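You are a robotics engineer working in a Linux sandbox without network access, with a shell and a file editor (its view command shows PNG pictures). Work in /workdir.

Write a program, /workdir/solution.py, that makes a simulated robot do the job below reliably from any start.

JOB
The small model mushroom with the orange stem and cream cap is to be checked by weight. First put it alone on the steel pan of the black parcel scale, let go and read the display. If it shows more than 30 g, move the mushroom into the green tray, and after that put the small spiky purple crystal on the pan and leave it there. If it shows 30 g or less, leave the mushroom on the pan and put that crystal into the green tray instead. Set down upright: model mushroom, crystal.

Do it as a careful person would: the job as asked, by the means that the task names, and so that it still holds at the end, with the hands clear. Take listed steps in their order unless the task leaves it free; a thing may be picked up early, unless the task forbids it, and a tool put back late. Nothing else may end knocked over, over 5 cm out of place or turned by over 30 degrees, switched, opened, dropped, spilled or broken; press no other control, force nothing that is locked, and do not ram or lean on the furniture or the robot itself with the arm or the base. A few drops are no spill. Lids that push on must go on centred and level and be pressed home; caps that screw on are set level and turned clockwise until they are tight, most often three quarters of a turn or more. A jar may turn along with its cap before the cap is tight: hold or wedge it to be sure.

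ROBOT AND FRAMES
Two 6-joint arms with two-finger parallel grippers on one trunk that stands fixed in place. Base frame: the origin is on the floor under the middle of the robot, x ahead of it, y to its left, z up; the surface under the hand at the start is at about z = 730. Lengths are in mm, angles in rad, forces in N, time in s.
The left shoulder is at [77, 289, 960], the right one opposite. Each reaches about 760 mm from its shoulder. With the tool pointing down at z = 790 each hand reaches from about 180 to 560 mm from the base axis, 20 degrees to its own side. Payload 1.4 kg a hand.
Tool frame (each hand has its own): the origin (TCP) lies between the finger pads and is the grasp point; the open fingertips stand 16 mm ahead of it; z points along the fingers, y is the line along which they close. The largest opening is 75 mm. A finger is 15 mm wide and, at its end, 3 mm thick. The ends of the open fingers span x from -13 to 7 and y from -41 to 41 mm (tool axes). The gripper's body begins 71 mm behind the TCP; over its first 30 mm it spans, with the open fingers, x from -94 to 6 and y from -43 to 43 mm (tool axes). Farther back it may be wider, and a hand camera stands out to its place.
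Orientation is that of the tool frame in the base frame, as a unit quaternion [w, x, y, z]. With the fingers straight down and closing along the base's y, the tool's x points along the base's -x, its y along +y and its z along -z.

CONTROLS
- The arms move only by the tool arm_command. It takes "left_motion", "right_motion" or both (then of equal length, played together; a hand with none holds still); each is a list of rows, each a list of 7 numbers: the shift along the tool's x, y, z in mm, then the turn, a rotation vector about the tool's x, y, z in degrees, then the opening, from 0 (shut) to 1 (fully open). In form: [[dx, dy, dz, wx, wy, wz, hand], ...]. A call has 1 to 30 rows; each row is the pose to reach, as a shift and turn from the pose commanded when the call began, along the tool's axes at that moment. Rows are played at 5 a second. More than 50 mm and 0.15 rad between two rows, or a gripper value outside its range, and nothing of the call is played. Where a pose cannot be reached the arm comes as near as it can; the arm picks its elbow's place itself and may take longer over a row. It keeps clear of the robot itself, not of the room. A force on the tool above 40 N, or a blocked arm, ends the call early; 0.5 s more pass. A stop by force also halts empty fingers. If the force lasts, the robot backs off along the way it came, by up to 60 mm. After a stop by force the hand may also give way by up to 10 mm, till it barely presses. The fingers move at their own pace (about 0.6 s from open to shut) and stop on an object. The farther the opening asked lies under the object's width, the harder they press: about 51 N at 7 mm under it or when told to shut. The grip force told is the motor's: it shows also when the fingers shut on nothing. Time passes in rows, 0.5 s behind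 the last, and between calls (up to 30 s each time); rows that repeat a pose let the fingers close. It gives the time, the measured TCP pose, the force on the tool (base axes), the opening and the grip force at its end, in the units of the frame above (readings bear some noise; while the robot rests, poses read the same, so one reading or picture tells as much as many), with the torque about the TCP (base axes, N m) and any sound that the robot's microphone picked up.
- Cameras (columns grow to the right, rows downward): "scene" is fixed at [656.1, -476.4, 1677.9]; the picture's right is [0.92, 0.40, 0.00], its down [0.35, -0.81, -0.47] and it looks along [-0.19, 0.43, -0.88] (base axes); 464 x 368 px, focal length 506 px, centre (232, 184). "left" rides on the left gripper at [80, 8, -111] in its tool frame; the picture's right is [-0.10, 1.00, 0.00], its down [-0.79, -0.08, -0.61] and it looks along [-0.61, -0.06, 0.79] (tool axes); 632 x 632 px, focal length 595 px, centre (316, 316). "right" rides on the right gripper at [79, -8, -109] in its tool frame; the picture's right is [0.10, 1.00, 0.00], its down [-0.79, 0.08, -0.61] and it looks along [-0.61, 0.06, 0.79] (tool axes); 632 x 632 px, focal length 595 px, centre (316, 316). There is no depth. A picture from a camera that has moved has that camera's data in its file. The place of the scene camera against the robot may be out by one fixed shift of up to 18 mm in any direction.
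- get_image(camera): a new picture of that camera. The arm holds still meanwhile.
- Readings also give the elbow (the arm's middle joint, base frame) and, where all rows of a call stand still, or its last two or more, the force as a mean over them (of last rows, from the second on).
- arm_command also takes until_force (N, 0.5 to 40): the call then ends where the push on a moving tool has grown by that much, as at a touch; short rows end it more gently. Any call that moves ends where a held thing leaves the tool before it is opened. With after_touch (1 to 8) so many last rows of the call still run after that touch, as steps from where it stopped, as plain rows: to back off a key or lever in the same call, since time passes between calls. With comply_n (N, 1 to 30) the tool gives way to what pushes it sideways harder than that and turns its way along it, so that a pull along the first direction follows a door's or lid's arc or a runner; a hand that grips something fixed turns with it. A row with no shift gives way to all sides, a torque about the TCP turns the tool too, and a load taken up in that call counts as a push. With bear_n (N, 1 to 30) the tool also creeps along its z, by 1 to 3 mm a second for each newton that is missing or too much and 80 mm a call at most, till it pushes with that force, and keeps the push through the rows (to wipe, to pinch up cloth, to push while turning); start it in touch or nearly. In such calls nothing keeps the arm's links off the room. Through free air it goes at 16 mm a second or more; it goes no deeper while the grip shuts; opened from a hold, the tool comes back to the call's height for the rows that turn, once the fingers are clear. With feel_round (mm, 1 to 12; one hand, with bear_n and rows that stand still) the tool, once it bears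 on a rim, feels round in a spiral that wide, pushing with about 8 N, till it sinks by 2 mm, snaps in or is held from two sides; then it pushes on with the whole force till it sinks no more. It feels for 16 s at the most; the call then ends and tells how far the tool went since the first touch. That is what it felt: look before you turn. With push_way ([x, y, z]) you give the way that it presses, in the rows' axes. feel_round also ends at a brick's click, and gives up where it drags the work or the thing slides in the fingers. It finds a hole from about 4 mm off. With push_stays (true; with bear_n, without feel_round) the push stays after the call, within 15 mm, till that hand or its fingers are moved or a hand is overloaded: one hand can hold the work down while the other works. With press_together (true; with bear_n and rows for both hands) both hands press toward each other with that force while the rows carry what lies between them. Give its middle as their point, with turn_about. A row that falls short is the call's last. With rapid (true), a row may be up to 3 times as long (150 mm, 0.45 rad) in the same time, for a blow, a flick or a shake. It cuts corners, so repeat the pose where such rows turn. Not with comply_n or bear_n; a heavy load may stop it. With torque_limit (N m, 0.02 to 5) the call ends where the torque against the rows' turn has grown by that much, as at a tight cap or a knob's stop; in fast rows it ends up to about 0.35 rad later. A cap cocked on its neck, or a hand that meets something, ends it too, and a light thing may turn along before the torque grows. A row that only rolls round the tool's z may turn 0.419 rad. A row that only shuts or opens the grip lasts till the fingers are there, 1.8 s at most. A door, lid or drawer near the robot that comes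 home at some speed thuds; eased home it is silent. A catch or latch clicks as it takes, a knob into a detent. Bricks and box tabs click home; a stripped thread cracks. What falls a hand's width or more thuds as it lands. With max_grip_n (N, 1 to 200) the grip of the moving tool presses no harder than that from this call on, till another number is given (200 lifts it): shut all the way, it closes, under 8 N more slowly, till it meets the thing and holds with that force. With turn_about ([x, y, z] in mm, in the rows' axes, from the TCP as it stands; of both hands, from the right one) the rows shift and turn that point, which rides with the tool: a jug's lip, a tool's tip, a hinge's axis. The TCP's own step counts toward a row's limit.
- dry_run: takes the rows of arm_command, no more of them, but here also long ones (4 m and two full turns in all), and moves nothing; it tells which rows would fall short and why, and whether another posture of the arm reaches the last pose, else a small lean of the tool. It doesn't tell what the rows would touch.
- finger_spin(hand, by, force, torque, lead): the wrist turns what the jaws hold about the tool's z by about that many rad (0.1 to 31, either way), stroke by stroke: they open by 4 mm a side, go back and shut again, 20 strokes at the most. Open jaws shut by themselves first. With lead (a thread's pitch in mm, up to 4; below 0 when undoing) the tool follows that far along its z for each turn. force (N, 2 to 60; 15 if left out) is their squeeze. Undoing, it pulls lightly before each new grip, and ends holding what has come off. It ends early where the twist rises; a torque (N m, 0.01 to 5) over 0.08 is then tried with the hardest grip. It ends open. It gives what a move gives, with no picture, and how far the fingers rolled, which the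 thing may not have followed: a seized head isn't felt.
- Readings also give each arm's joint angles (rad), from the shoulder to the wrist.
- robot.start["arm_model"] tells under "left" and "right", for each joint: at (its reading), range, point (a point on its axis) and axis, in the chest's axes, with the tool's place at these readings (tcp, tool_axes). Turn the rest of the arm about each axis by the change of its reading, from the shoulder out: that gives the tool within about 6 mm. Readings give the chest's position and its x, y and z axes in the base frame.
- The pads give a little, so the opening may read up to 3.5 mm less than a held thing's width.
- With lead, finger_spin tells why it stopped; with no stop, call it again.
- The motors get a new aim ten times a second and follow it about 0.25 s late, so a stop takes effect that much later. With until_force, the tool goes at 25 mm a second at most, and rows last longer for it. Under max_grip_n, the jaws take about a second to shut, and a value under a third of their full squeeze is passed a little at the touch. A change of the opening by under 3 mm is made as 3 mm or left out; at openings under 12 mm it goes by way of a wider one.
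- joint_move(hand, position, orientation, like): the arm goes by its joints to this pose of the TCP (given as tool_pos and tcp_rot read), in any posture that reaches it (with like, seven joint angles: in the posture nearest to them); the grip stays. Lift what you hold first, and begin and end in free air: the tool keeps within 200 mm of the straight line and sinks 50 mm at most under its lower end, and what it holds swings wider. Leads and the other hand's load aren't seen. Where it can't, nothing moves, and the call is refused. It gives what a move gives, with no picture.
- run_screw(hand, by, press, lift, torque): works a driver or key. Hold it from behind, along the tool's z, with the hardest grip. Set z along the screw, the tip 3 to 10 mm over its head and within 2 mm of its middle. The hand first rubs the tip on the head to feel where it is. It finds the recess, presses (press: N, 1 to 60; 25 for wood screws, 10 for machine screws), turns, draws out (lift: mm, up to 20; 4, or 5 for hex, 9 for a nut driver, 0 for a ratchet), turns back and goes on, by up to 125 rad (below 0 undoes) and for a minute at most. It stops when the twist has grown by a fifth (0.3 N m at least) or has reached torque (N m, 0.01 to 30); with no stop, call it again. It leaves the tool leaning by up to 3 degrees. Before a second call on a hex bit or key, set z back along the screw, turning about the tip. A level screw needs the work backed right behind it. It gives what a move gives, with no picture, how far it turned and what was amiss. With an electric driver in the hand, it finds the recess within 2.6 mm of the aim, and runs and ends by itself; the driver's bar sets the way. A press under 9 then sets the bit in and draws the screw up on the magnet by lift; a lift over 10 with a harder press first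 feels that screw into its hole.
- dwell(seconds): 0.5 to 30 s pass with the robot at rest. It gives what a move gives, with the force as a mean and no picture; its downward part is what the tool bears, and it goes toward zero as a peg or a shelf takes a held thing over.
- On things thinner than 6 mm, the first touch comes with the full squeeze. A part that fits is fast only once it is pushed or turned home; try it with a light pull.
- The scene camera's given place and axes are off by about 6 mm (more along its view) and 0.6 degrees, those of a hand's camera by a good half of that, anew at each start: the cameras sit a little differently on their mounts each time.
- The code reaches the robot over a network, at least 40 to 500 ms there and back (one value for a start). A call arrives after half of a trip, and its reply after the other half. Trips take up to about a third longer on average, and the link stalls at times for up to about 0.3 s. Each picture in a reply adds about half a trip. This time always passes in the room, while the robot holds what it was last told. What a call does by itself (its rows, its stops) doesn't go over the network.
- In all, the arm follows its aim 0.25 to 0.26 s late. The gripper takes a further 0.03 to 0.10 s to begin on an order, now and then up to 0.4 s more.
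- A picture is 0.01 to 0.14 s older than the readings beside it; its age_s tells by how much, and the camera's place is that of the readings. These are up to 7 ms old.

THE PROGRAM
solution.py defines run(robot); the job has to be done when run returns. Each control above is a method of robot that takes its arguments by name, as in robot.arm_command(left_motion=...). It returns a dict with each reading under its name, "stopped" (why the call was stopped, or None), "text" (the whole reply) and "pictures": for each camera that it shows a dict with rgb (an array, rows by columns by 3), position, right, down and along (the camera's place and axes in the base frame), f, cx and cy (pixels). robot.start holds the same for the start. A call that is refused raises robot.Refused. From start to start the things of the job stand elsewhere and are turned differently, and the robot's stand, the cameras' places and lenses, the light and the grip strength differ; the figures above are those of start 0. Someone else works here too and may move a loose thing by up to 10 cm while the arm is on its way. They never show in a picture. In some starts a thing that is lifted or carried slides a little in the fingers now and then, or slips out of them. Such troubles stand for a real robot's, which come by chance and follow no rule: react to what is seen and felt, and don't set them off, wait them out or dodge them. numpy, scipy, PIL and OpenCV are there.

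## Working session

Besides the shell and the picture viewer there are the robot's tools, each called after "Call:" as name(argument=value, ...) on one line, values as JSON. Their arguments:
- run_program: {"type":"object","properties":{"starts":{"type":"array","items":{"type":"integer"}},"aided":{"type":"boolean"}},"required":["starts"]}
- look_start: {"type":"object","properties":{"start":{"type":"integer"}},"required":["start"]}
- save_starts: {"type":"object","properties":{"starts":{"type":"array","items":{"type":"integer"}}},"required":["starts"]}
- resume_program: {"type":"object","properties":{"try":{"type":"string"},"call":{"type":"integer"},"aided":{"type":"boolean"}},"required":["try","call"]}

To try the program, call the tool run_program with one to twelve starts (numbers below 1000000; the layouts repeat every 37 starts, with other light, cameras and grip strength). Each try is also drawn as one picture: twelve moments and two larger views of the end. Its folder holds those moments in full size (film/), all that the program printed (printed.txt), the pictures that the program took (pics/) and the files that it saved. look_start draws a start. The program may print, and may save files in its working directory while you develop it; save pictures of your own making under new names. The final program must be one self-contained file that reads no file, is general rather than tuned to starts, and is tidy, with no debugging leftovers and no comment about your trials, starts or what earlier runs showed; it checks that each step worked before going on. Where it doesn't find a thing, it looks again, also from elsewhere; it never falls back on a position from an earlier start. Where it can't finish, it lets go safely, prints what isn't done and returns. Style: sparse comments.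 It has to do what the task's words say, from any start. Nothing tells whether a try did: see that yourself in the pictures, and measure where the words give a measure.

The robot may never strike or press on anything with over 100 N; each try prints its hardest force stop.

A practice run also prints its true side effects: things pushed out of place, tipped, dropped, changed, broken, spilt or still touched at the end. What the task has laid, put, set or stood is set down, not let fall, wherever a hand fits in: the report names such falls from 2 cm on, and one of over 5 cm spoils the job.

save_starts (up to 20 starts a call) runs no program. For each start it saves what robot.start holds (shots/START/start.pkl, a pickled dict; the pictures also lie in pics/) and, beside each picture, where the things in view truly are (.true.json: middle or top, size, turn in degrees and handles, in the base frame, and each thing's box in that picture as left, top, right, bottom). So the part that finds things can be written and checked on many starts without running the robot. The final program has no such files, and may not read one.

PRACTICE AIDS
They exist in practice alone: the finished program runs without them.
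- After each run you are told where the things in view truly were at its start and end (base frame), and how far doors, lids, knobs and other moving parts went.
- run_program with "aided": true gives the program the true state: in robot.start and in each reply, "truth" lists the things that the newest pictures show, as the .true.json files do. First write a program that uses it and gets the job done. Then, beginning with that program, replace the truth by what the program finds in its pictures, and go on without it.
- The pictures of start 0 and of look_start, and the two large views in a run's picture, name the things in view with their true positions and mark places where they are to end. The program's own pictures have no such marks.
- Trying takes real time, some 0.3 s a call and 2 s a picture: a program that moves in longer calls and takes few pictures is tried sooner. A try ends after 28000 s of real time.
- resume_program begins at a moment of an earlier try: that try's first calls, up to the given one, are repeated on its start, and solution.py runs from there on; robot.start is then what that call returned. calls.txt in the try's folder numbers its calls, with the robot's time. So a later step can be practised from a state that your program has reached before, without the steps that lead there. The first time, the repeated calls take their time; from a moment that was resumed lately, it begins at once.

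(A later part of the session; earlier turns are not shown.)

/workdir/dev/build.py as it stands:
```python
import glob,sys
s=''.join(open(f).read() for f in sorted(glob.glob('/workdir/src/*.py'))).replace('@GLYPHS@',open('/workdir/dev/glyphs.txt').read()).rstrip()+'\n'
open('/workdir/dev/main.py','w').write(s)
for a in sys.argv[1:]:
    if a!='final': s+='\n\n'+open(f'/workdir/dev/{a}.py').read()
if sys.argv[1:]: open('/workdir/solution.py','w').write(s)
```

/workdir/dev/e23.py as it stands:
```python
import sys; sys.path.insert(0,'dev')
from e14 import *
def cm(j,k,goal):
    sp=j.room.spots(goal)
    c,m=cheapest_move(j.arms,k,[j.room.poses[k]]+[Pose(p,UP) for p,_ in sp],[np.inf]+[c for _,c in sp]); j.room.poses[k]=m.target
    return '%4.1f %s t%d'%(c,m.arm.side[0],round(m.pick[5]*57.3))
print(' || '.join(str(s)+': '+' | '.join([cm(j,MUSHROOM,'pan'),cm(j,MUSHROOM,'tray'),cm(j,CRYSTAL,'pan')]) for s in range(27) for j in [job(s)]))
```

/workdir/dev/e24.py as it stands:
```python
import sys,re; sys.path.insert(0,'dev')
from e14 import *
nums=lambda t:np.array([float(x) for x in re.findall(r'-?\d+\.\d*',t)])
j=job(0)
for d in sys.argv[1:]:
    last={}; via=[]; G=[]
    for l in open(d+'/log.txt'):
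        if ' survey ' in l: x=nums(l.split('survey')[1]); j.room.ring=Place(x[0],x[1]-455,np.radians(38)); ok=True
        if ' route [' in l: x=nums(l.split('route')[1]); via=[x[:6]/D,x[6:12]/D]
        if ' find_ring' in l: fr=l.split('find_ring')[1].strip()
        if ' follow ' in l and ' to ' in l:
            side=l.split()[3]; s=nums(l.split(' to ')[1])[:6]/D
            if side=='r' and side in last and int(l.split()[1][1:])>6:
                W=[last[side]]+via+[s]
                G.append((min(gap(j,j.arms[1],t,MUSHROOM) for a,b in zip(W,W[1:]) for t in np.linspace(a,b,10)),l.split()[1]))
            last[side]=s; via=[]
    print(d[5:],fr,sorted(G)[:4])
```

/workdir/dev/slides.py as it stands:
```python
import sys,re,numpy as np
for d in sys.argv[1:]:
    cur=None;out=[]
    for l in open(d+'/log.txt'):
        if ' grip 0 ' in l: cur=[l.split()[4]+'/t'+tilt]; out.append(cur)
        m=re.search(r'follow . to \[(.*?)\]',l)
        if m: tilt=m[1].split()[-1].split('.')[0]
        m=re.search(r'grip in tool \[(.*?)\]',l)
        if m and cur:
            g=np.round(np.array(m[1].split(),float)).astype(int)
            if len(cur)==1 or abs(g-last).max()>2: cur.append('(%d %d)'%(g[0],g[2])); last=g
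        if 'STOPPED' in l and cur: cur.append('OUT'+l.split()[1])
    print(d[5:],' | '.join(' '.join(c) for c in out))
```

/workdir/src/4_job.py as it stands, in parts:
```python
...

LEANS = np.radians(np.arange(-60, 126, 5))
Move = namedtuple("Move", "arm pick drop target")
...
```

```bash
cd /workdir && sed -i 's/np.arange(-60, 126, 5)/np.arange(-120, 151, 5)/' src/4_job.py && python3 dev/build.py dbg && python3 dev/e23.py | cut -c1-1500
```

```text
0:  6.8 r t35 |  7.4 l t45 |  6.5 r t25 || 1:  6.7 r t25 |  7.7 l t45 |  6.5 r t25 || 2:  6.4 r t30 |  6.3 l t40 |  6.5 l t25 || 3:  7.6 r t40 |  6.4 l t40 |  6.4 l t20 || 4:  8.5 r t35 |  6.6 l t40 |  6.4 r t20 || 5:  7.4 r t40 |  6.5 l t40 |  6.4 l t20 || 6:  6.6 r t35 |  7.3 l t45 |  6.4 l t20 || 7:  6.7 r t30 |  6.2 l t35 |  6.4 l t20 || 8:  6.5 r t35 |  6.1 r t35 |  6.4 l t20 || 9:  8.6 r t40 | 12.1 l t45 |  6.4 l t20 || 10: 11.9 r t-5 |  6.8 l t45 |  6.4 l t20 || 11:  6.5 r t25 |  6.2 l t30 |  6.4 l t20 || 12:  7.7 r t40 |  6.4 l t40 |  6.4 r t20 || 13:  6.0 r t25 |  6.0 l t25 |  6.4 l t20 || 14:  6.0 r t25 |  6.9 l t45 |  6.5 r t25 || 15:  6.5 r t30 |  8.4 r t55 |  6.4 r t20 || 16:  6.0 r t25 |  6.5 l t40 |  6.4 l t20 || 17:  6.1 r t25 |  9.4 l t50 |  6.4 r t20 || 18:  7.2 r t40 |  8.0 r t50 |  6.4 r t20 || 19:  7.1 r t35 |  7.1 r t50 |  6.4 l t20 || 20:  7.3 r t35 |  8.1 l t45 |  6.8 r t35 || 21:  6.3 l t35 |  6.1 l t35 |  6.4 l t20 || 22:  9.2 r t40 |  7.5 l t45 |  6.5 l t25 || 23:  6.2 r t25 |  6.0 l t25 |  6.4 l t20 || 24:  6.1 r t25 |  6.2 l t35 |  6.4 l t20 || 25:  6.6 r t30 |  6.6 l t45 |  6.4 l t20 || 26: 20.9 r t50 |  6.6 l t45 |  6.5 l t25
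```

Call:
run_program(starts=[74,75,76,77,78,79,80,81,96,100])

```text
start 74: the program ran to its end; ended at 169 s after 136 calls; force stops 0; side effects: none; picture: runs/027_start74/film.png
truly, at the start (base frame, mm): model mushroom middle [561.0, -276.0, 761.0], turned -101.0 degrees; parcel scale pan top [468.0, 40.0, 748.0], turned -90.0 degrees; finished parts tray middle [679.0, 85.0, 740.0], turned 4.0 degrees; model crystal middle [602.0, -152.0, 751.0], turned 125.0 degrees; parcel scale tare button middle [364.0, -15.0, 749.0], slid to -0.0 (shut 0.0, open 2.0); parcel scale middle [450.0, 40.0, 739.0], turned -90.0 degrees; ring diorama middle [450.0, -415.0, 829.0], turned -142.0 degrees; model cat middle [369.0, -318.0, 750.0], turned -126.0 degrees; model penguin middle [385.0, -200.0, 747.0], turned -144.0 degrees; model frog middle [450.0, -210.0, 745.0], turned -142.0 degrees; model turtle middle [386.0, -258.0, 738.0], turned -121.0 degrees
truly, at the end (base frame, mm): model mushroom middle [680.0, 83.0, 765.0], turned 1.0 degrees; parcel scale pan top [468.0, 40.0, 748.0], turned -90.0 degrees; finished parts tray middle [679.0, 85.0, 740.0], turned 4.0 degrees; model crystal middle [473.0, 46.0, 769.0], turned 151.0 degrees; ring diorama middle [450.0, -415.0, 829.0], turned -142.0 degrees; model cat middle [369.0, -318.0, 750.0], turned -126.0 degrees; model turtle middle [386.0, -258.0, 738.0], turned -121.0 degrees; model penguin middle [385.0, -200.0, 747.0], turned -144.0 degrees; model frog middle [450.0, -210.0, 745.0], turned -142.0 degrees
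truly, parts that move: parcel scale tare button slides from 0 (shut) to 2 (open) mm: -0 at the start, -0 to -0 on the way, -0 at the end; first jointed lizard sixth link turns from -30 (shut) to 30 (open) degrees: -14 at the start, -14 to -14 on the way, -14 at the end; first jointed lizard fifth link turns from -30 (shut) to 30 (open) degrees: -22 at the start, -22 to -22 on the way, -22 at the end; first jointed lizard fourth link turns from -30 (shut) to 30 (open) degrees: -16 at the start, -16 to -16 on the way, -16 at the end; first jointed lizard third link turns from -30 (shut) to 30 (open) degrees: 8 at the start, 8 to 8 on the way, 8 at the end; first jointed lizard second link turns from -30 (shut) to 30 (open) degrees: 18 at the start, 18 to 18 on the way, 18 at the end; second jointed lizard sixth link turns from -30 (shut) to 30 (open) degrees: -14 at the start, -14 to -14 on the way, -14 at the end; first jointed lizard first link turns from -30 (shut) to 30 (open) degrees: 14 at the start, 14 to 14 on the way, 14 at the end
The display shows 55 g.
Done.

start 75: the program ran to its end; ended at 223 s after 130 calls; force stops 0; side effects: none; picture: runs/027_start75/film.png
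truly, at the start (base frame, mm): model mushroom middle [552.0, -199.0, 761.0], turned 63.0 degrees; parcel scale pan top [468.0, 90.0, 748.0], turned -90.0 degrees; finished parts tray middle [663.0, 55.0, 740.0], turned -13.0 degrees; model crystal middle [552.0, -130.0, 751.0], turned 59.0 degrees; ring diorama middle [450.0, -365.0, 829.0], turned -142.0 degrees; parcel scale tare button middle [364.0, 35.0, 749.0], slid to -0.0 (shut 0.0, open 2.0); parcel scale middle [450.0, 90.0, 739.0], turned -90.0 degrees; model cat middle [369.0, -268.0, 750.0], turned -126.0 degrees; model turtle middle [386.0, -208.0, 738.0], turned -121.0 degrees; model penguin middle [385.0, -150.0, 747.0], turned -144.0 degrees; model frog middle [450.0, -160.0, 745.0], turned -142.0 degrees
truly, at the end (base frame, mm): model mushroom middle [648.0, 58.0, 765.0], turned 155.0 degrees; parcel scale pan top [468.0, 90.0, 748.0], turned -90.0 degrees; finished parts tray middle [663.0, 55.0, 740.0], turned -13.0 degrees; model crystal middle [469.0, 85.0, 769.0], turned 86.0 degrees; ring diorama middle [450.0, -365.0, 829.0], turned -142.0 degrees; model cat middle [369.0, -268.0, 750.0], turned -126.0 degrees; model turtle middle [386.0, -208.0, 738.0], turned -121.0 degrees
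truly, parts that move: parcel scale tare button slides from 0 (shut) to 2 (open) mm: -0 at the start, -0 to -0 on the way, -0 at the end; first jointed lizard sixth link turns from -30 (shut) to 30 (open) degrees: -14 at the start, -14 to -14 on the way, -14 at the end; first jointed lizard fifth link turns from -30 (shut) to 30 (open) degrees: -22 at the start, -22 to -22 on the way, -22 at the end; first jointed lizard fourth link turns from -30 (shut) to 30 (open) degrees: -16 at the start, -16 to -16 on the way, -16 at the end; first jointed lizard third link turns from -30 (shut) to 30 (open) degrees: 8 at the start, 8 to 8 on the way, 8 at the end; first jointed lizard second link turns from -30 (shut) to 30 (open) degrees: 18 at the start, 18 to 18 on the way, 18 at the end; second jointed lizard sixth link turns from -30 (shut) to 30 (open) degrees: -14 at the start, -14 to -14 on the way, -14 at the end; first jointed lizard first link turns from -30 (shut) to 30 (open) degrees: 14 at the start, 14 to 14 on the way, 14 at the end
The display shows 55 g.
Done.

start 76: the program ran to its end; ended at 195 s after 132 calls; force stops 0; side effects: none; picture: runs/027_start76/film.png
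truly, at the start (base frame, mm): model mushroom middle [527.0, -200.0, 761.0], turned 128.0 degrees; parcel scale pan top [468.0, 90.0, 748.0], turned -90.0 degrees; finished parts tray middle [666.0, 160.0, 740.0], turned 46.0 degrees; model crystal middle [501.0, -38.0, 751.0], turned -23.0 degrees; parcel scale tare button middle [364.0, 35.0, 749.0], slid to -0.0 (shut 0.0, open 2.0); ring diorama middle [450.0, -365.0, 829.0], turned -142.0 degrees; parcel scale middle [450.0, 90.0, 739.0], turned -90.0 degrees; model cat middle [369.0, -268.0, 750.0], turned -126.0 degrees; model turtle middle [386.0, -208.0, 738.0], turned -121.0 degrees; model penguin middle [385.0, -150.0, 747.0], turned -144.0 degrees; model frog middle [450.0, -160.0, 745.0], turned -142.0 degrees
truly, at the end (base frame, mm): model mushroom middle [668.0, 157.0, 765.0], turned -117.0 degrees; parcel scale pan top [468.0, 90.0, 748.0], turned -90.0 degrees; finished parts tray middle [666.0, 160.0, 740.0], turned 46.0 degrees; model crystal middle [473.0, 91.0, 769.0], turned -13.0 degrees; ring diorama middle [450.0, -365.0, 829.0], turned -142.0 degrees; model cat middle [369.0, -268.0, 750.0], turned -126.0 degrees; model turtle middle [386.0, -208.0, 738.0], turned -121.0 degrees
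truly, parts that move: parcel scale tare button slides from 0 (shut) to 2 (open) mm: -0 at the start, -0 to -0 on the way, -0 at the end; first jointed lizard sixth link turns from -30 (shut) to 30 (open) degrees: -14 at the start, -14 to -14 on the way, -14 at the end; first jointed lizard fifth link turns from -30 (shut) to 30 (open) degrees: -22 at the start, -22 to -22 on the way, -22 at the end; first jointed lizard fourth link turns from -30 (shut) to 30 (open) degrees: -16 at the start, -16 to -16 on the way, -16 at the end; second jointed lizard sixth link turns from -30 (shut) to 30 (open) degrees: -14 at the start, -14 to -14 on the way, -14 at the end; first jointed lizard third link turns from -30 (shut) to 30 (open) degrees: 8 at the start, 8 to 8 on the way, 8 at the end; first jointed lizard second link turns from -30 (shut) to 30 (open) degrees: 18 at the start, 18 to 18 on the way, 18 at the end; second jointed lizard fifth link turns from -30 (shut) to 30 (open) degrees: -22 at the start, -22 to -22 on the way, -22 at the end
The display shows 55 g.
Trying again: the mushroom is not where it was.
Done.

start 77: the program ran to its end; ended at 193 s after 137 calls; force stops 0; side effects: none; picture: runs/027_start77/film.png
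truly, at the start (base frame, mm): model mushroom middle [532.0, -228.0, 761.0], turned -139.0 degrees; parcel scale pan top [468.0, 90.0, 748.0], turned -90.0 degrees; finished parts tray middle [664.0, 168.0, 740.0], turned -151.0 degrees; model crystal middle [374.0, -64.0, 751.0], turned -20.0 degrees; ring diorama middle [450.0, -365.0, 829.0], turned -142.0 degrees; parcel scale tare button middle [364.0, 35.0, 749.0], slid to -0.0 (shut 0.0, open 2.0); parcel scale middle [450.0, 90.0, 739.0], turned -90.0 degrees; model cat middle [370.0, -268.0, 750.0], turned -126.0 degrees; model turtle middle [386.0, -208.0, 738.0], turned -121.0 degrees; model penguin middle [385.0, -150.0, 747.0], turned -144.0 degrees; model frog middle [450.0, -160.0, 745.0], turned -142.0 degrees; first jointed lizard sixth link middle [610.0, -248.0, 735.0], turned to -14.0 degrees (shut -30.0, open 30.0)
truly, at the end (base frame, mm): model mushroom middle [666.0, 169.0, 765.0], turned -12.0 degrees; parcel scale pan top [468.0, 90.0, 748.0], turned -90.0 degrees; finished parts tray middle [664.0, 168.0, 740.0], turned -151.0 degrees; model crystal middle [473.0, 92.0, 769.0], turned 2.0 degrees; ring diorama middle [450.0, -365.0, 829.0], turned -142.0 degrees; model cat middle [370.0, -268.0, 750.0], turned -126.0 degrees; model turtle middle [386.0, -208.0, 738.0], turned -121.0 degrees; model penguin middle [385.0, -150.0, 747.0], turned -144.0 degrees
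truly, parts that move: parcel scale tare button slides from 0 (shut) to 2 (open) mm: -0 at the start, -0 to -0 on the way, -0 at the end; first jointed lizard sixth link turns from -30 (shut) to 30 (open) degrees: -14 at the start, -14 to -14 on the way, -14 at the end; first jointed lizard fifth link turns from -30 (shut) to 30 (open) degrees: -22 at the start, -22 to -22 on the way, -22 at the end; first jointed lizard fourth link turns from -30 (shut) to 30 (open) degrees: -16 at the start, -16 to -16 on the way, -16 at the end; first jointed lizard third link turns from -30 (shut) to 30 (open) degrees: 8 at the start, 8 to 8 on the way, 8 at the end; first jointed lizard second link turns from -30 (shut) to 30 (open) degrees: 18 at the start, 18 to 18 on the way, 18 at the end; second jointed lizard sixth link turns from -30 (shut) to 30 (open) degrees: -14 at the start, -14 to -14 on the way, -14 at the end; first jointed lizard first link turns from -30 (shut) to 30 (open) degrees: 14 at the start, 14 to 14 on the way, 14 at the end
The display shows 55 g.
Done.

start 78: the program ran to its end; ended at 211 s after 144 calls; force stops 0; side effects: none; picture: runs/027_start78/film.png
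truly, at the start (base frame, mm): model mushroom middle [505.0, -232.0, 761.0], turned -160.0 degrees; parcel scale pan top [418.0, 90.0, 748.0], turned -90.0 degrees; finished parts tray middle [621.0, 33.0, 740.0], turned 134.0 degrees; model crystal middle [470.0, -121.0, 751.0], turned -19.0 degrees; parcel scale tare button middle [314.0, 35.0, 749.0], slid to -0.0 (shut 0.0, open 2.0); parcel scale middle [400.0, 90.0, 739.0], turned -90.0 degrees; ring diorama middle [400.0, -365.0, 829.0], turned -142.0 degrees; model penguin middle [335.0, -150.0, 747.0], turned -144.0 degrees; model frog middle [400.0, -160.0, 745.0], turned -142.0 degrees; model cat middle [319.0, -268.0, 750.0], turned -126.0 degrees; model turtle middle [336.0, -208.0, 738.0], turned -121.0 degrees
truly, at the end (base frame, mm): model mushroom middle [626.0, 34.0, 765.0], turned -21.0 degrees; parcel scale pan top [418.0, 90.0, 748.0], turned -90.0 degrees; finished parts tray middle [621.0, 33.0, 740.0], turned 134.0 degrees; model crystal middle [416.0, 86.0, 769.0], turned 3.0 degrees; ring diorama middle [400.0, -365.0, 829.0], turned -142.0 degrees; model cat middle [319.0, -268.0, 750.0], turned -126.0 degrees; model turtle middle [336.0, -208.0, 738.0], turned -121.0 degrees; model penguin middle [335.0, -150.0, 747.0], turned -144.0 degrees; model frog middle [400.0, -160.0, 745.0], turned -142.0 degrees
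truly, parts that move: parcel scale tare button slides from 0 (shut) to 2 (open) mm: -0 at the start, -0 to -0 on the way, -0 at the end; first jointed lizard sixth link turns from -30 (shut) to 30 (open) degrees: -14 at the start, -14 to -14 on the way, -14 at the end; first jointed lizard fifth link turns from -30 (shut) to 30 (open) degrees: -22 at the start, -22 to -22 on the way, -22 at the end; first jointed lizard fourth link turns from -30 (shut) to 30 (open) degrees: -16 at the start, -16 to -16 on the way, -16 at the end; second jointed lizard sixth link turns from -30 (shut) to 30 (open) degrees: -14 at the start, -14 to -14 on the way, -14 at the end; first jointed lizard third link turns from -30 (shut) to 30 (open) degrees: 8 at the start, 8 to 8 on the way, 8 at the end; first jointed lizard second link turns from -30 (shut) to 30 (open) degrees: 18 at the start, 18 to 18 on the way, 18 at the end; second jointed lizard fifth link turns from -30 (shut) to 30 (open) degrees: -22 at the start, -22 to -22 on the way, -22 at the end
The display shows 55 g.
Done.

start 79: the program ran to its end; ended at 162 s after 127 calls; force stops 0; side effects: none; picture: runs/027_start79/film.png
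truly, at the start (base frame, mm): model mushroom middle [563.0, -235.0, 761.0], turned -171.0 degrees; parcel scale pan top [468.0, 90.0, 748.0], turned -90.0 degrees; finished parts tray middle [655.0, 105.0, 740.0], turned 112.0 degrees; model crystal middle [416.0, -32.0, 751.0], turned 120.0 degrees; ring diorama middle [450.0, -365.0, 829.0], turned -142.0 degrees; parcel scale tare button middle [364.0, 35.0, 749.0], slid to -0.0 (shut 0.0, open 2.0); parcel scale middle [450.0, 90.0, 739.0], turned -90.0 degrees; model cat middle [369.0, -268.0, 750.0], turned -126.0 degrees; model penguin middle [385.0, -150.0, 747.0], turned -144.0 degrees; model turtle middle [386.0, -208.0, 738.0], turned -121.0 degrees; model frog middle [450.0, -160.0, 745.0], turned -142.0 degrees
truly, at the end (base frame, mm): model mushroom middle [658.0, 103.0, 765.0], turned -52.0 degrees; parcel scale pan top [468.0, 90.0, 748.0], turned -90.0 degrees; finished parts tray middle [655.0, 105.0, 740.0], turned 112.0 degrees; model crystal middle [467.0, 95.0, 769.0], turned 137.0 degrees; ring diorama middle [450.0, -365.0, 829.0], turned -142.0 degrees; model cat middle [369.0, -268.0, 750.0], turned -126.0 degrees; model turtle middle [386.0, -208.0, 738.0], turned -121.0 degrees
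truly, parts that move: parcel scale tare button slides from 0 (shut) to 2 (open) mm: -0 at the start, -0 to -0 on the way, -0 at the end; first jointed lizard sixth link turns from -30 (shut) to 30 (open) degrees: -14 at the start, -14 to -14 on the way, -14 at the end; first jointed lizard fifth link turns from -30 (shut) to 30 (open) degrees: -22 at the start, -22 to -22 on the way, -22 at the end; first jointed lizard fourth link turns from -30 (shut) to 30 (open) degrees: -16 at the start, -16 to -16 on the way, -16 at the end; first jointed lizard third link turns from -30 (shut) to 30 (open) degrees: 8 at the start, 8 to 8 on the way, 8 at the end; first jointed lizard second link turns from -30 (shut) to 30 (open) degrees: 18 at the start, 18 to 18 on the way, 18 at the end; second jointed lizard sixth link turns from -30 (shut) to 30 (open) degrees: -14 at the start, -14 to -14 on the way, -14 at the end; second jointed lizard fifth link turns from -30 (shut) to 30 (open) degrees: -22 at the start, -22 to -22 on the way, -22 at the end
The display shows 55 g.
Done.

start 80: the program ran to its end; ended at 199 s after 144 calls; force stops 0; side effects: none; picture: runs/027_start80/film.png
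truly, at the start (base frame, mm): model mushroom middle [566.0, -160.0, 761.0], turned 62.0 degrees; parcel scale pan top [468.0, 140.0, 748.0], turned -90.0 degrees; finished parts tray middle [702.0, 152.0, 740.0], turned 68.0 degrees; model crystal middle [446.0, -36.0, 751.0], turned -18.0 degrees; parcel scale tare button middle [364.0, 85.0, 749.0], slid to -0.0 (shut 0.0, open 2.0); ring diorama middle [450.0, -315.0, 829.0], turned -142.0 degrees; parcel scale middle [450.0, 140.0, 739.0], turned -90.0 degrees; model cat middle [369.0, -218.0, 750.0], turned -126.0 degrees; model penguin middle [385.0, -100.0, 747.0], turned -144.0 degrees; model turtle middle [386.0, -158.0, 738.0], turned -121.0 degrees; model frog middle [450.0, -110.0, 745.0], turned -142.0 degrees
truly, at the end (base frame, mm): model mushroom middle [703.0, 152.0, 765.0], turned 165.0 degrees; parcel scale pan top [468.0, 140.0, 748.0], turned -90.0 degrees; finished parts tray middle [702.0, 152.0, 740.0], turned 68.0 degrees; model crystal middle [466.0, 143.0, 769.0], turned 0.0 degrees; ring diorama middle [450.0, -315.0, 829.0], turned -142.0 degrees; model cat middle [369.0, -218.0, 750.0], turned -126.0 degrees; model turtle middle [386.0, -158.0, 738.0], turned -121.0 degrees
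truly, parts that move: parcel scale tare button slides from 0 (shut) to 2 (open) mm: -0 at the start, -0 to -0 on the way, -0 at the end; first jointed lizard sixth link turns from -30 (shut) to 30 (open) degrees: -14 at the start, -14 to -14 on the way, -14 at the end; first jointed lizard fifth link turns from -30 (shut) to 30 (open) degrees: -22 at the start, -22 to -22 on the way, -22 at the end; first jointed lizard fourth link turns from -30 (shut) to 30 (open) degrees: -16 at the start, -16 to -16 on the way, -16 at the end; first jointed lizard third link turns from -30 (shut) to 30 (open) degrees: 8 at the start, 8 to 8 on the way, 8 at the end; second jointed lizard sixth link turns from -30 (shut) to 30 (open) degrees: -14 at the start, -14 to -14 on the way, -14 at the end; first jointed lizard second link turns from -30 (shut) to 30 (open) degrees: 18 at the start, 18 to 18 on the way, 18 at the end; second jointed lizard fifth link turns from -30 (shut) to 30 (open) degrees: -22 at the start, -22 to -22 on the way, -22 at the end
The display shows 55 g.
Done.

start 81: the program ran to its end; ended at 212 s after 139 calls; force stops 0; side effects: none; picture: runs/027_start81/film.png
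truly, at the start (base frame, mm): model mushroom middle [513.0, -217.0, 761.0], turned -165.0 degrees; parcel scale pan top [418.0, 90.0, 748.0], turned -90.0 degrees; finished parts tray middle [651.0, 166.0, 740.0], turned -61.0 degrees; model crystal middle [361.0, -68.0, 751.0], turned 142.0 degrees; ring diorama middle [400.0, -365.0, 829.0], turned -142.0 degrees; parcel scale tare button middle [314.0, 35.0, 749.0], slid to -0.0 (shut 0.0, open 2.0); parcel scale middle [400.0, 90.0, 739.0], turned -90.0 degrees; model cat middle [319.0, -268.0, 750.0], turned -126.0 degrees; model turtle middle [336.0, -208.0, 738.0], turned -121.0 degrees; model penguin middle [335.0, -150.0, 747.0], turned -144.0 degrees; model frog middle [400.0, -160.0, 745.0], turned -142.0 degrees; first jointed lizard sixth link middle [560.0, -248.0, 735.0], turned to -14.0 degrees (shut -30.0, open 30.0); second jointed lizard sixth link middle [595.0, -280.0, 735.0], turned to -14.0 degrees (shut -30.0, open 30.0)
truly, at the end (base frame, mm): model mushroom middle [655.0, 165.0, 765.0], turned -34.0 degrees; parcel scale pan top [418.0, 90.0, 748.0], turned -90.0 degrees; finished parts tray middle [651.0, 166.0, 740.0], turned -61.0 degrees; model crystal middle [423.0, 87.0, 769.0], turned 152.0 degrees; ring diorama middle [400.0, -365.0, 829.0], turned -142.0 degrees; model cat middle [319.0, -268.0, 750.0], turned -126.0 degrees; model turtle middle [336.0, -208.0, 738.0], turned -121.0 degrees; model penguin middle [335.0, -150.0, 747.0], turned -144.0 degrees
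truly, parts that move: parcel scale tare button slides from 0 (shut) to 2 (open) mm: -0 at the start, -0 to -0 on the way, -0 at the end; first jointed lizard sixth link turns from -30 (shut) to 30 (open) degrees: -14 at the start, -14 to -14 on the way, -14 at the end; second jointed lizard sixth link turns from -30 (shut) to 30 (open) degrees: -14 at the start, -14 to -14 on the way, -14 at the end; first jointed lizard first link turns from -30 (shut) to 30 (open) degrees: 14 at the start, 14 to 14 on the way, 14 at the end; first jointed lizard second link turns from -30 (shut) to 30 (open) degrees: 18 at the start, 18 to 18 on the way, 18 at the end; first jointed lizard third link turns from -30 (shut) to 30 (open) degrees: 8 at the start, 8 to 8 on the way, 8 at the end; first jointed lizard fifth link turns from -30 (shut) to 30 (open) degrees: -22 at the start, -22 to -22 on the way, -22 at the end; first jointed lizard fourth link turns from -30 (shut) to 30 (open) degrees: -16 at the start, -16 to -16 on the way, -16 at the end
The display shows 55 g.
Trying again: the mushroom is not where it was.
Done.

start 96: the program ran to its end; ended at 187 s after 149 calls; force stops 0; side effects: none; picture: runs/027_start96/film.png
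truly, at the start (base frame, mm): model mushroom middle [546.0, -184.0, 761.0], turned 178.0 degrees; parcel scale pan top [468.0, 140.0, 748.0], turned -90.0 degrees; finished parts tray middle [675.0, 158.0, 740.0], turned -15.0 degrees; model crystal middle [548.0, 8.0, 751.0], turned 91.0 degrees; parcel scale tare button middle [364.0, 85.0, 749.0], slid to -0.0 (shut 0.0, open 2.0); parcel scale middle [450.0, 140.0, 739.0], turned -90.0 degrees; ring diorama middle [450.0, -315.0, 829.0], turned -142.0 degrees; model cat middle [369.0, -218.0, 750.0], turned -126.0 degrees; model penguin middle [385.0, -100.0, 747.0], turned -144.0 degrees; model frog middle [450.0, -110.0, 745.0], turned -142.0 degrees; model turtle middle [386.0, -158.0, 738.0], turned -121.0 degrees
truly, at the end (base frame, mm): model mushroom middle [665.0, 164.0, 765.0], turned -24.0 degrees; parcel scale pan top [468.0, 140.0, 748.0], turned -90.0 degrees; finished parts tray middle [675.0, 158.0, 740.0], turned -15.0 degrees; model crystal middle [478.0, 138.0, 769.0], turned 99.0 degrees; ring diorama middle [450.0, -315.0, 829.0], turned -142.0 degrees; model cat middle [369.0, -218.0, 750.0], turned -126.0 degrees; model turtle middle [386.0, -158.0, 738.0], turned -121.0 degrees
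truly, parts that move: parcel scale tare button slides from 0 (shut) to 2 (open) mm: -0 at the start, -0 to -0 on the way, -0 at the end; first jointed lizard sixth link turns from -30 (shut) to 30 (open) degrees: -14 at the start, -14 to -14 on the way, -14 at the end; first jointed lizard fifth link turns from -30 (shut) to 30 (open) degrees: -22 at the start, -22 to -22 on the way, -22 at the end; first jointed lizard fourth link turns from -30 (shut) to 30 (open) degrees: -16 at the start, -16 to -16 on the way, -16 at the end; second jointed lizard sixth link turns from -30 (shut) to 30 (open) degrees: -14 at the start, -14 to -14 on the way, -14 at the end; first jointed lizard third link turns from -30 (shut) to 30 (open) degrees: 8 at the start, 8 to 8 on the way, 8 at the end; first jointed lizard second link turns from -30 (shut) to 30 (open) degrees: 18 at the start, 18 to 18 on the way, 18 at the end; second jointed lizard fifth link turns from -30 (shut) to 30 (open) degrees: -22 at the start, -22 to -22 on the way, -22 at the end
The display shows 55 g.
Done.

start 100: the program ran to its end; ended at 199 s after 136 calls; force stops 0; side effects: none; picture: runs/027_start100/film.png
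truly, at the start (base frame, mm): model mushroom middle [653.0, -229.0, 761.0], turned -95.0 degrees; parcel scale pan top [518.0, 140.0, 748.0], turned -90.0 degrees; finished parts tray middle [681.0, 166.0, 740.0], turned 88.0 degrees; model crystal middle [530.0, 10.0, 751.0], turned 107.0 degrees; ring diorama middle [500.0, -315.0, 829.0], turned -142.0 degrees; parcel scale tare button middle [414.0, 85.0, 749.0], slid to -0.0 (shut 0.0, open 2.0); parcel scale middle [500.0, 140.0, 739.0], turned -90.0 degrees; model cat middle [419.0, -218.0, 750.0], turned -126.0 degrees; model turtle middle [436.0, -158.0, 738.0], turned -121.0 degrees; model penguin middle [435.0, -100.0, 747.0], turned -144.0 degrees
truly, at the end (base frame, mm): model mushroom middle [683.0, 167.0, 765.0], turned 20.0 degrees; parcel scale pan top [518.0, 140.0, 748.0], turned -90.0 degrees; finished parts tray middle [681.0, 166.0, 740.0], turned 88.0 degrees; model crystal middle [517.0, 140.0, 769.0], turned 119.0 degrees; ring diorama middle [500.0, -315.0, 829.0], turned -142.0 degrees; model cat middle [419.0, -218.0, 750.0], turned -126.0 degrees
truly, parts that move: parcel scale tare button slides from 0 (shut) to 2 (open) mm: -0 at the start, -0 to -0 on the way, -0 at the end; first jointed lizard sixth link turns from -30 (shut) to 30 (open) degrees: -14 at the start, -14.6 to -14 on the way, -14.6 at the end; first jointed lizard fifth link turns from -30 (shut) to 30 (open) degrees: -22 at the start, -24.2 to -22 on the way, -24.2 at the end; first jointed lizard third link turns from -30 (shut) to 30 (open) degrees: 8 at the start, 7.5 to 8 on the way, 7.5 at the end; first jointed lizard second link turns from -30 (shut) to 30 (open) degrees: 18 at the start, 18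 to 18 on the way, 18 at the end; first jointed lizard fourth link turns from -30 (shut) to 30 (open) degrees: -16 at the start, -17.9 to -16 on the way, -17.9 at the end; second jointed lizard sixth link turns from -30 (shut) to 30 (open) degrees: -14 at the start, -14 to -14 on the way, -14 at the end; second jointed lizard fifth link turns from -30 (shut) to 30 (open) degrees: -22 at the start, -22 to -22 on the way, -22 at the end
The display shows 55 g.
Done.
```

```bash
cd /workdir && python3 dev/slides.py runs/027_*; python3 dev/e24.py runs/027_* | cut -c1-160; grep -h "find_ring\|cpu" runs/027_*/log.txt | cut -c1-80 | paste - - ; grep -c "measure .* None" runs/027_*/log.txt | tr '\n' ' '; grep -h "read_face\|display_face" runs/027_*/log.txt | awk '{print $3,$4}' | sort | uniq -c
```

```text
027_start100 46.7/t50 (-12 -10) | 47.4/t40 (-11 -8) | 32.4/t20 (-4 1)
027_start74 46.4/t35 (-10 -12) | 47.5/t50 (-14 -9) | 32.5/t25 (-2 2)
027_start75 46.4/t25 (-13 -14) | 46.8/t45 (-14 -8) | 30.6/t25 (-8 2)
027_start76 46.6/t25 (-13 -11) | 47.3/t35 (-8 -10) | 28.7/t25 (-10 1)
027_start77 45.6/t40 (-3 -4) | 48.3/t40 (-11 -11) (-8 -8) | 29.6/t20 (-9 4) (-6 -1)
027_start78 48.4/t30 (-7 -7) | 47.3/t40 (-10 -10) | 32.4/t20 (-5 2)
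027_start79 47.3/t35 (-8 -11) | 46.5/t40 (-6 -12) | 31.7/t20 (-7 4)
027_start80 45.6/t30 (-10 -10) | 48.2/t45 (-8 -10) | 29.1/t20 (-11 5) (-9 2)
027_start81 46.7/t30 (-10 -10) | 47.0/t30 (-12 -10) | 31.7/t20 (-6 -1)
027_start96 45.7/t40 (-11 -14) | 47.2/t45 (-14 -11) (-9 -10) (-11 -5) (-9 -11) | 33.1/t30 (-7 0)
027_start100 [-6.9  1.  -3.3] [((10, 26), '#40'), ((10, 26), '#43'), ((12, 27), '#35'), ((14, 27), '#33')]
027_start74 [-1.   2.9 -1.5] [((31, 27), '#39'), ((31, 27), '#41'), ((34, 27), '#33'), ((34, 27), '#34')]
027_start75 [-6.2 -3.4 -3.9] [((37, 22), '#94'), ((42, 9), '#31'), ((42, 9), '#36'), ((42, 22), '#25')]
027_start76 [-1.3 -2.6 -3.5] [((29, 27), '#29'), ((29, 27), '#34'), ((29, 27), '#36'), ((31, 27), '#27')]
027_start77 [-2.9 -1.  -2.3] [((28, 9), '#31'), ((28, 9), '#36'), ((31, 9), '#38'), ((33, 9), '#29')]
027_start78 [-3.  -2.2  0.8] [((16, 9), '#34'), ((16, 9), '#35'), ((16, 9), '#36'), ((16, 9), '#41')]
027_start79 [-3.5  4.7 -3.2] [((32, 9), '#31'), ((32, 9), '#36'), ((34, 9), '#29'), ((35, 21), '#27')]
027_start80 [-0.6  1.6 -2.2] [((38, 22), '#37'), ((40, 27), '#43'), ((40, 27), '#48'), ((41, 27), '#41')]
027_start81 [1.2 0.3 0.8] [((35, 22), '#101'), ((36, 27), '#35'), ((36, 27), '#40'), ((37, 22), '#56')]
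027_start96 [ 3.8 -2.2 -2.4] [((29, 9), '#37'), ((29, 9), '#42'), ((31, 9), '#35'), ((32, 27), '#44')]
 37.2 #26 find_ring [-6.9  1.  -3.3]	198.3 #136 cpu 38.887064019
 31.5 #24 find_ring [-1.   2.9 -1.5]	169.2 #136 cpu 31.154383725
 40.5 #22 find_ring [-6.2 -3.4 -3.9]	221.9 #130 cpu 29.916092063999997
 34.7 #22 find_ring [-1.3 -2.6 -3.5]	193.7 #132 cpu 27.66394669
 36.5 #24 find_ring [-2.9 -1.  -2.3]	191.8 #137 cpu 27.090508355
 39.6 #24 find_ring [-3.  -2.2  0.8]	209.8 #144 cpu 30.058775367
 31.8 #24 find_ring [-3.5  4.7 -3.2]	161.9 #127 cpu 27.493817891
 44.9 #34 find_ring [-0.6  1.6 -2.2]	198.5 #144 cpu 35.815933881
 39.6 #26 find_ring [1.2 0.3 0.8]	211.8 #139 cpu 31.958250941
 37.1 #28 find_ring [ 3.8 -2.2 -2.4]	187.1 #149 cpu 33.96799204
runs/027_start100/log.txt:14 runs/027_start74/log.txt:15 runs/027_start75/log.txt:15 runs/027_start76/log.txt:15 runs/027_start77/log.txt:14 runs/027_start78/log.txt:14 runs/027_start79/log.txt:13 runs/027_start80/log.txt:15 runs/027_start81/log.txt:20 runs/027_start96/log.txt:15      20 display_face True
     20 read_face 55
```

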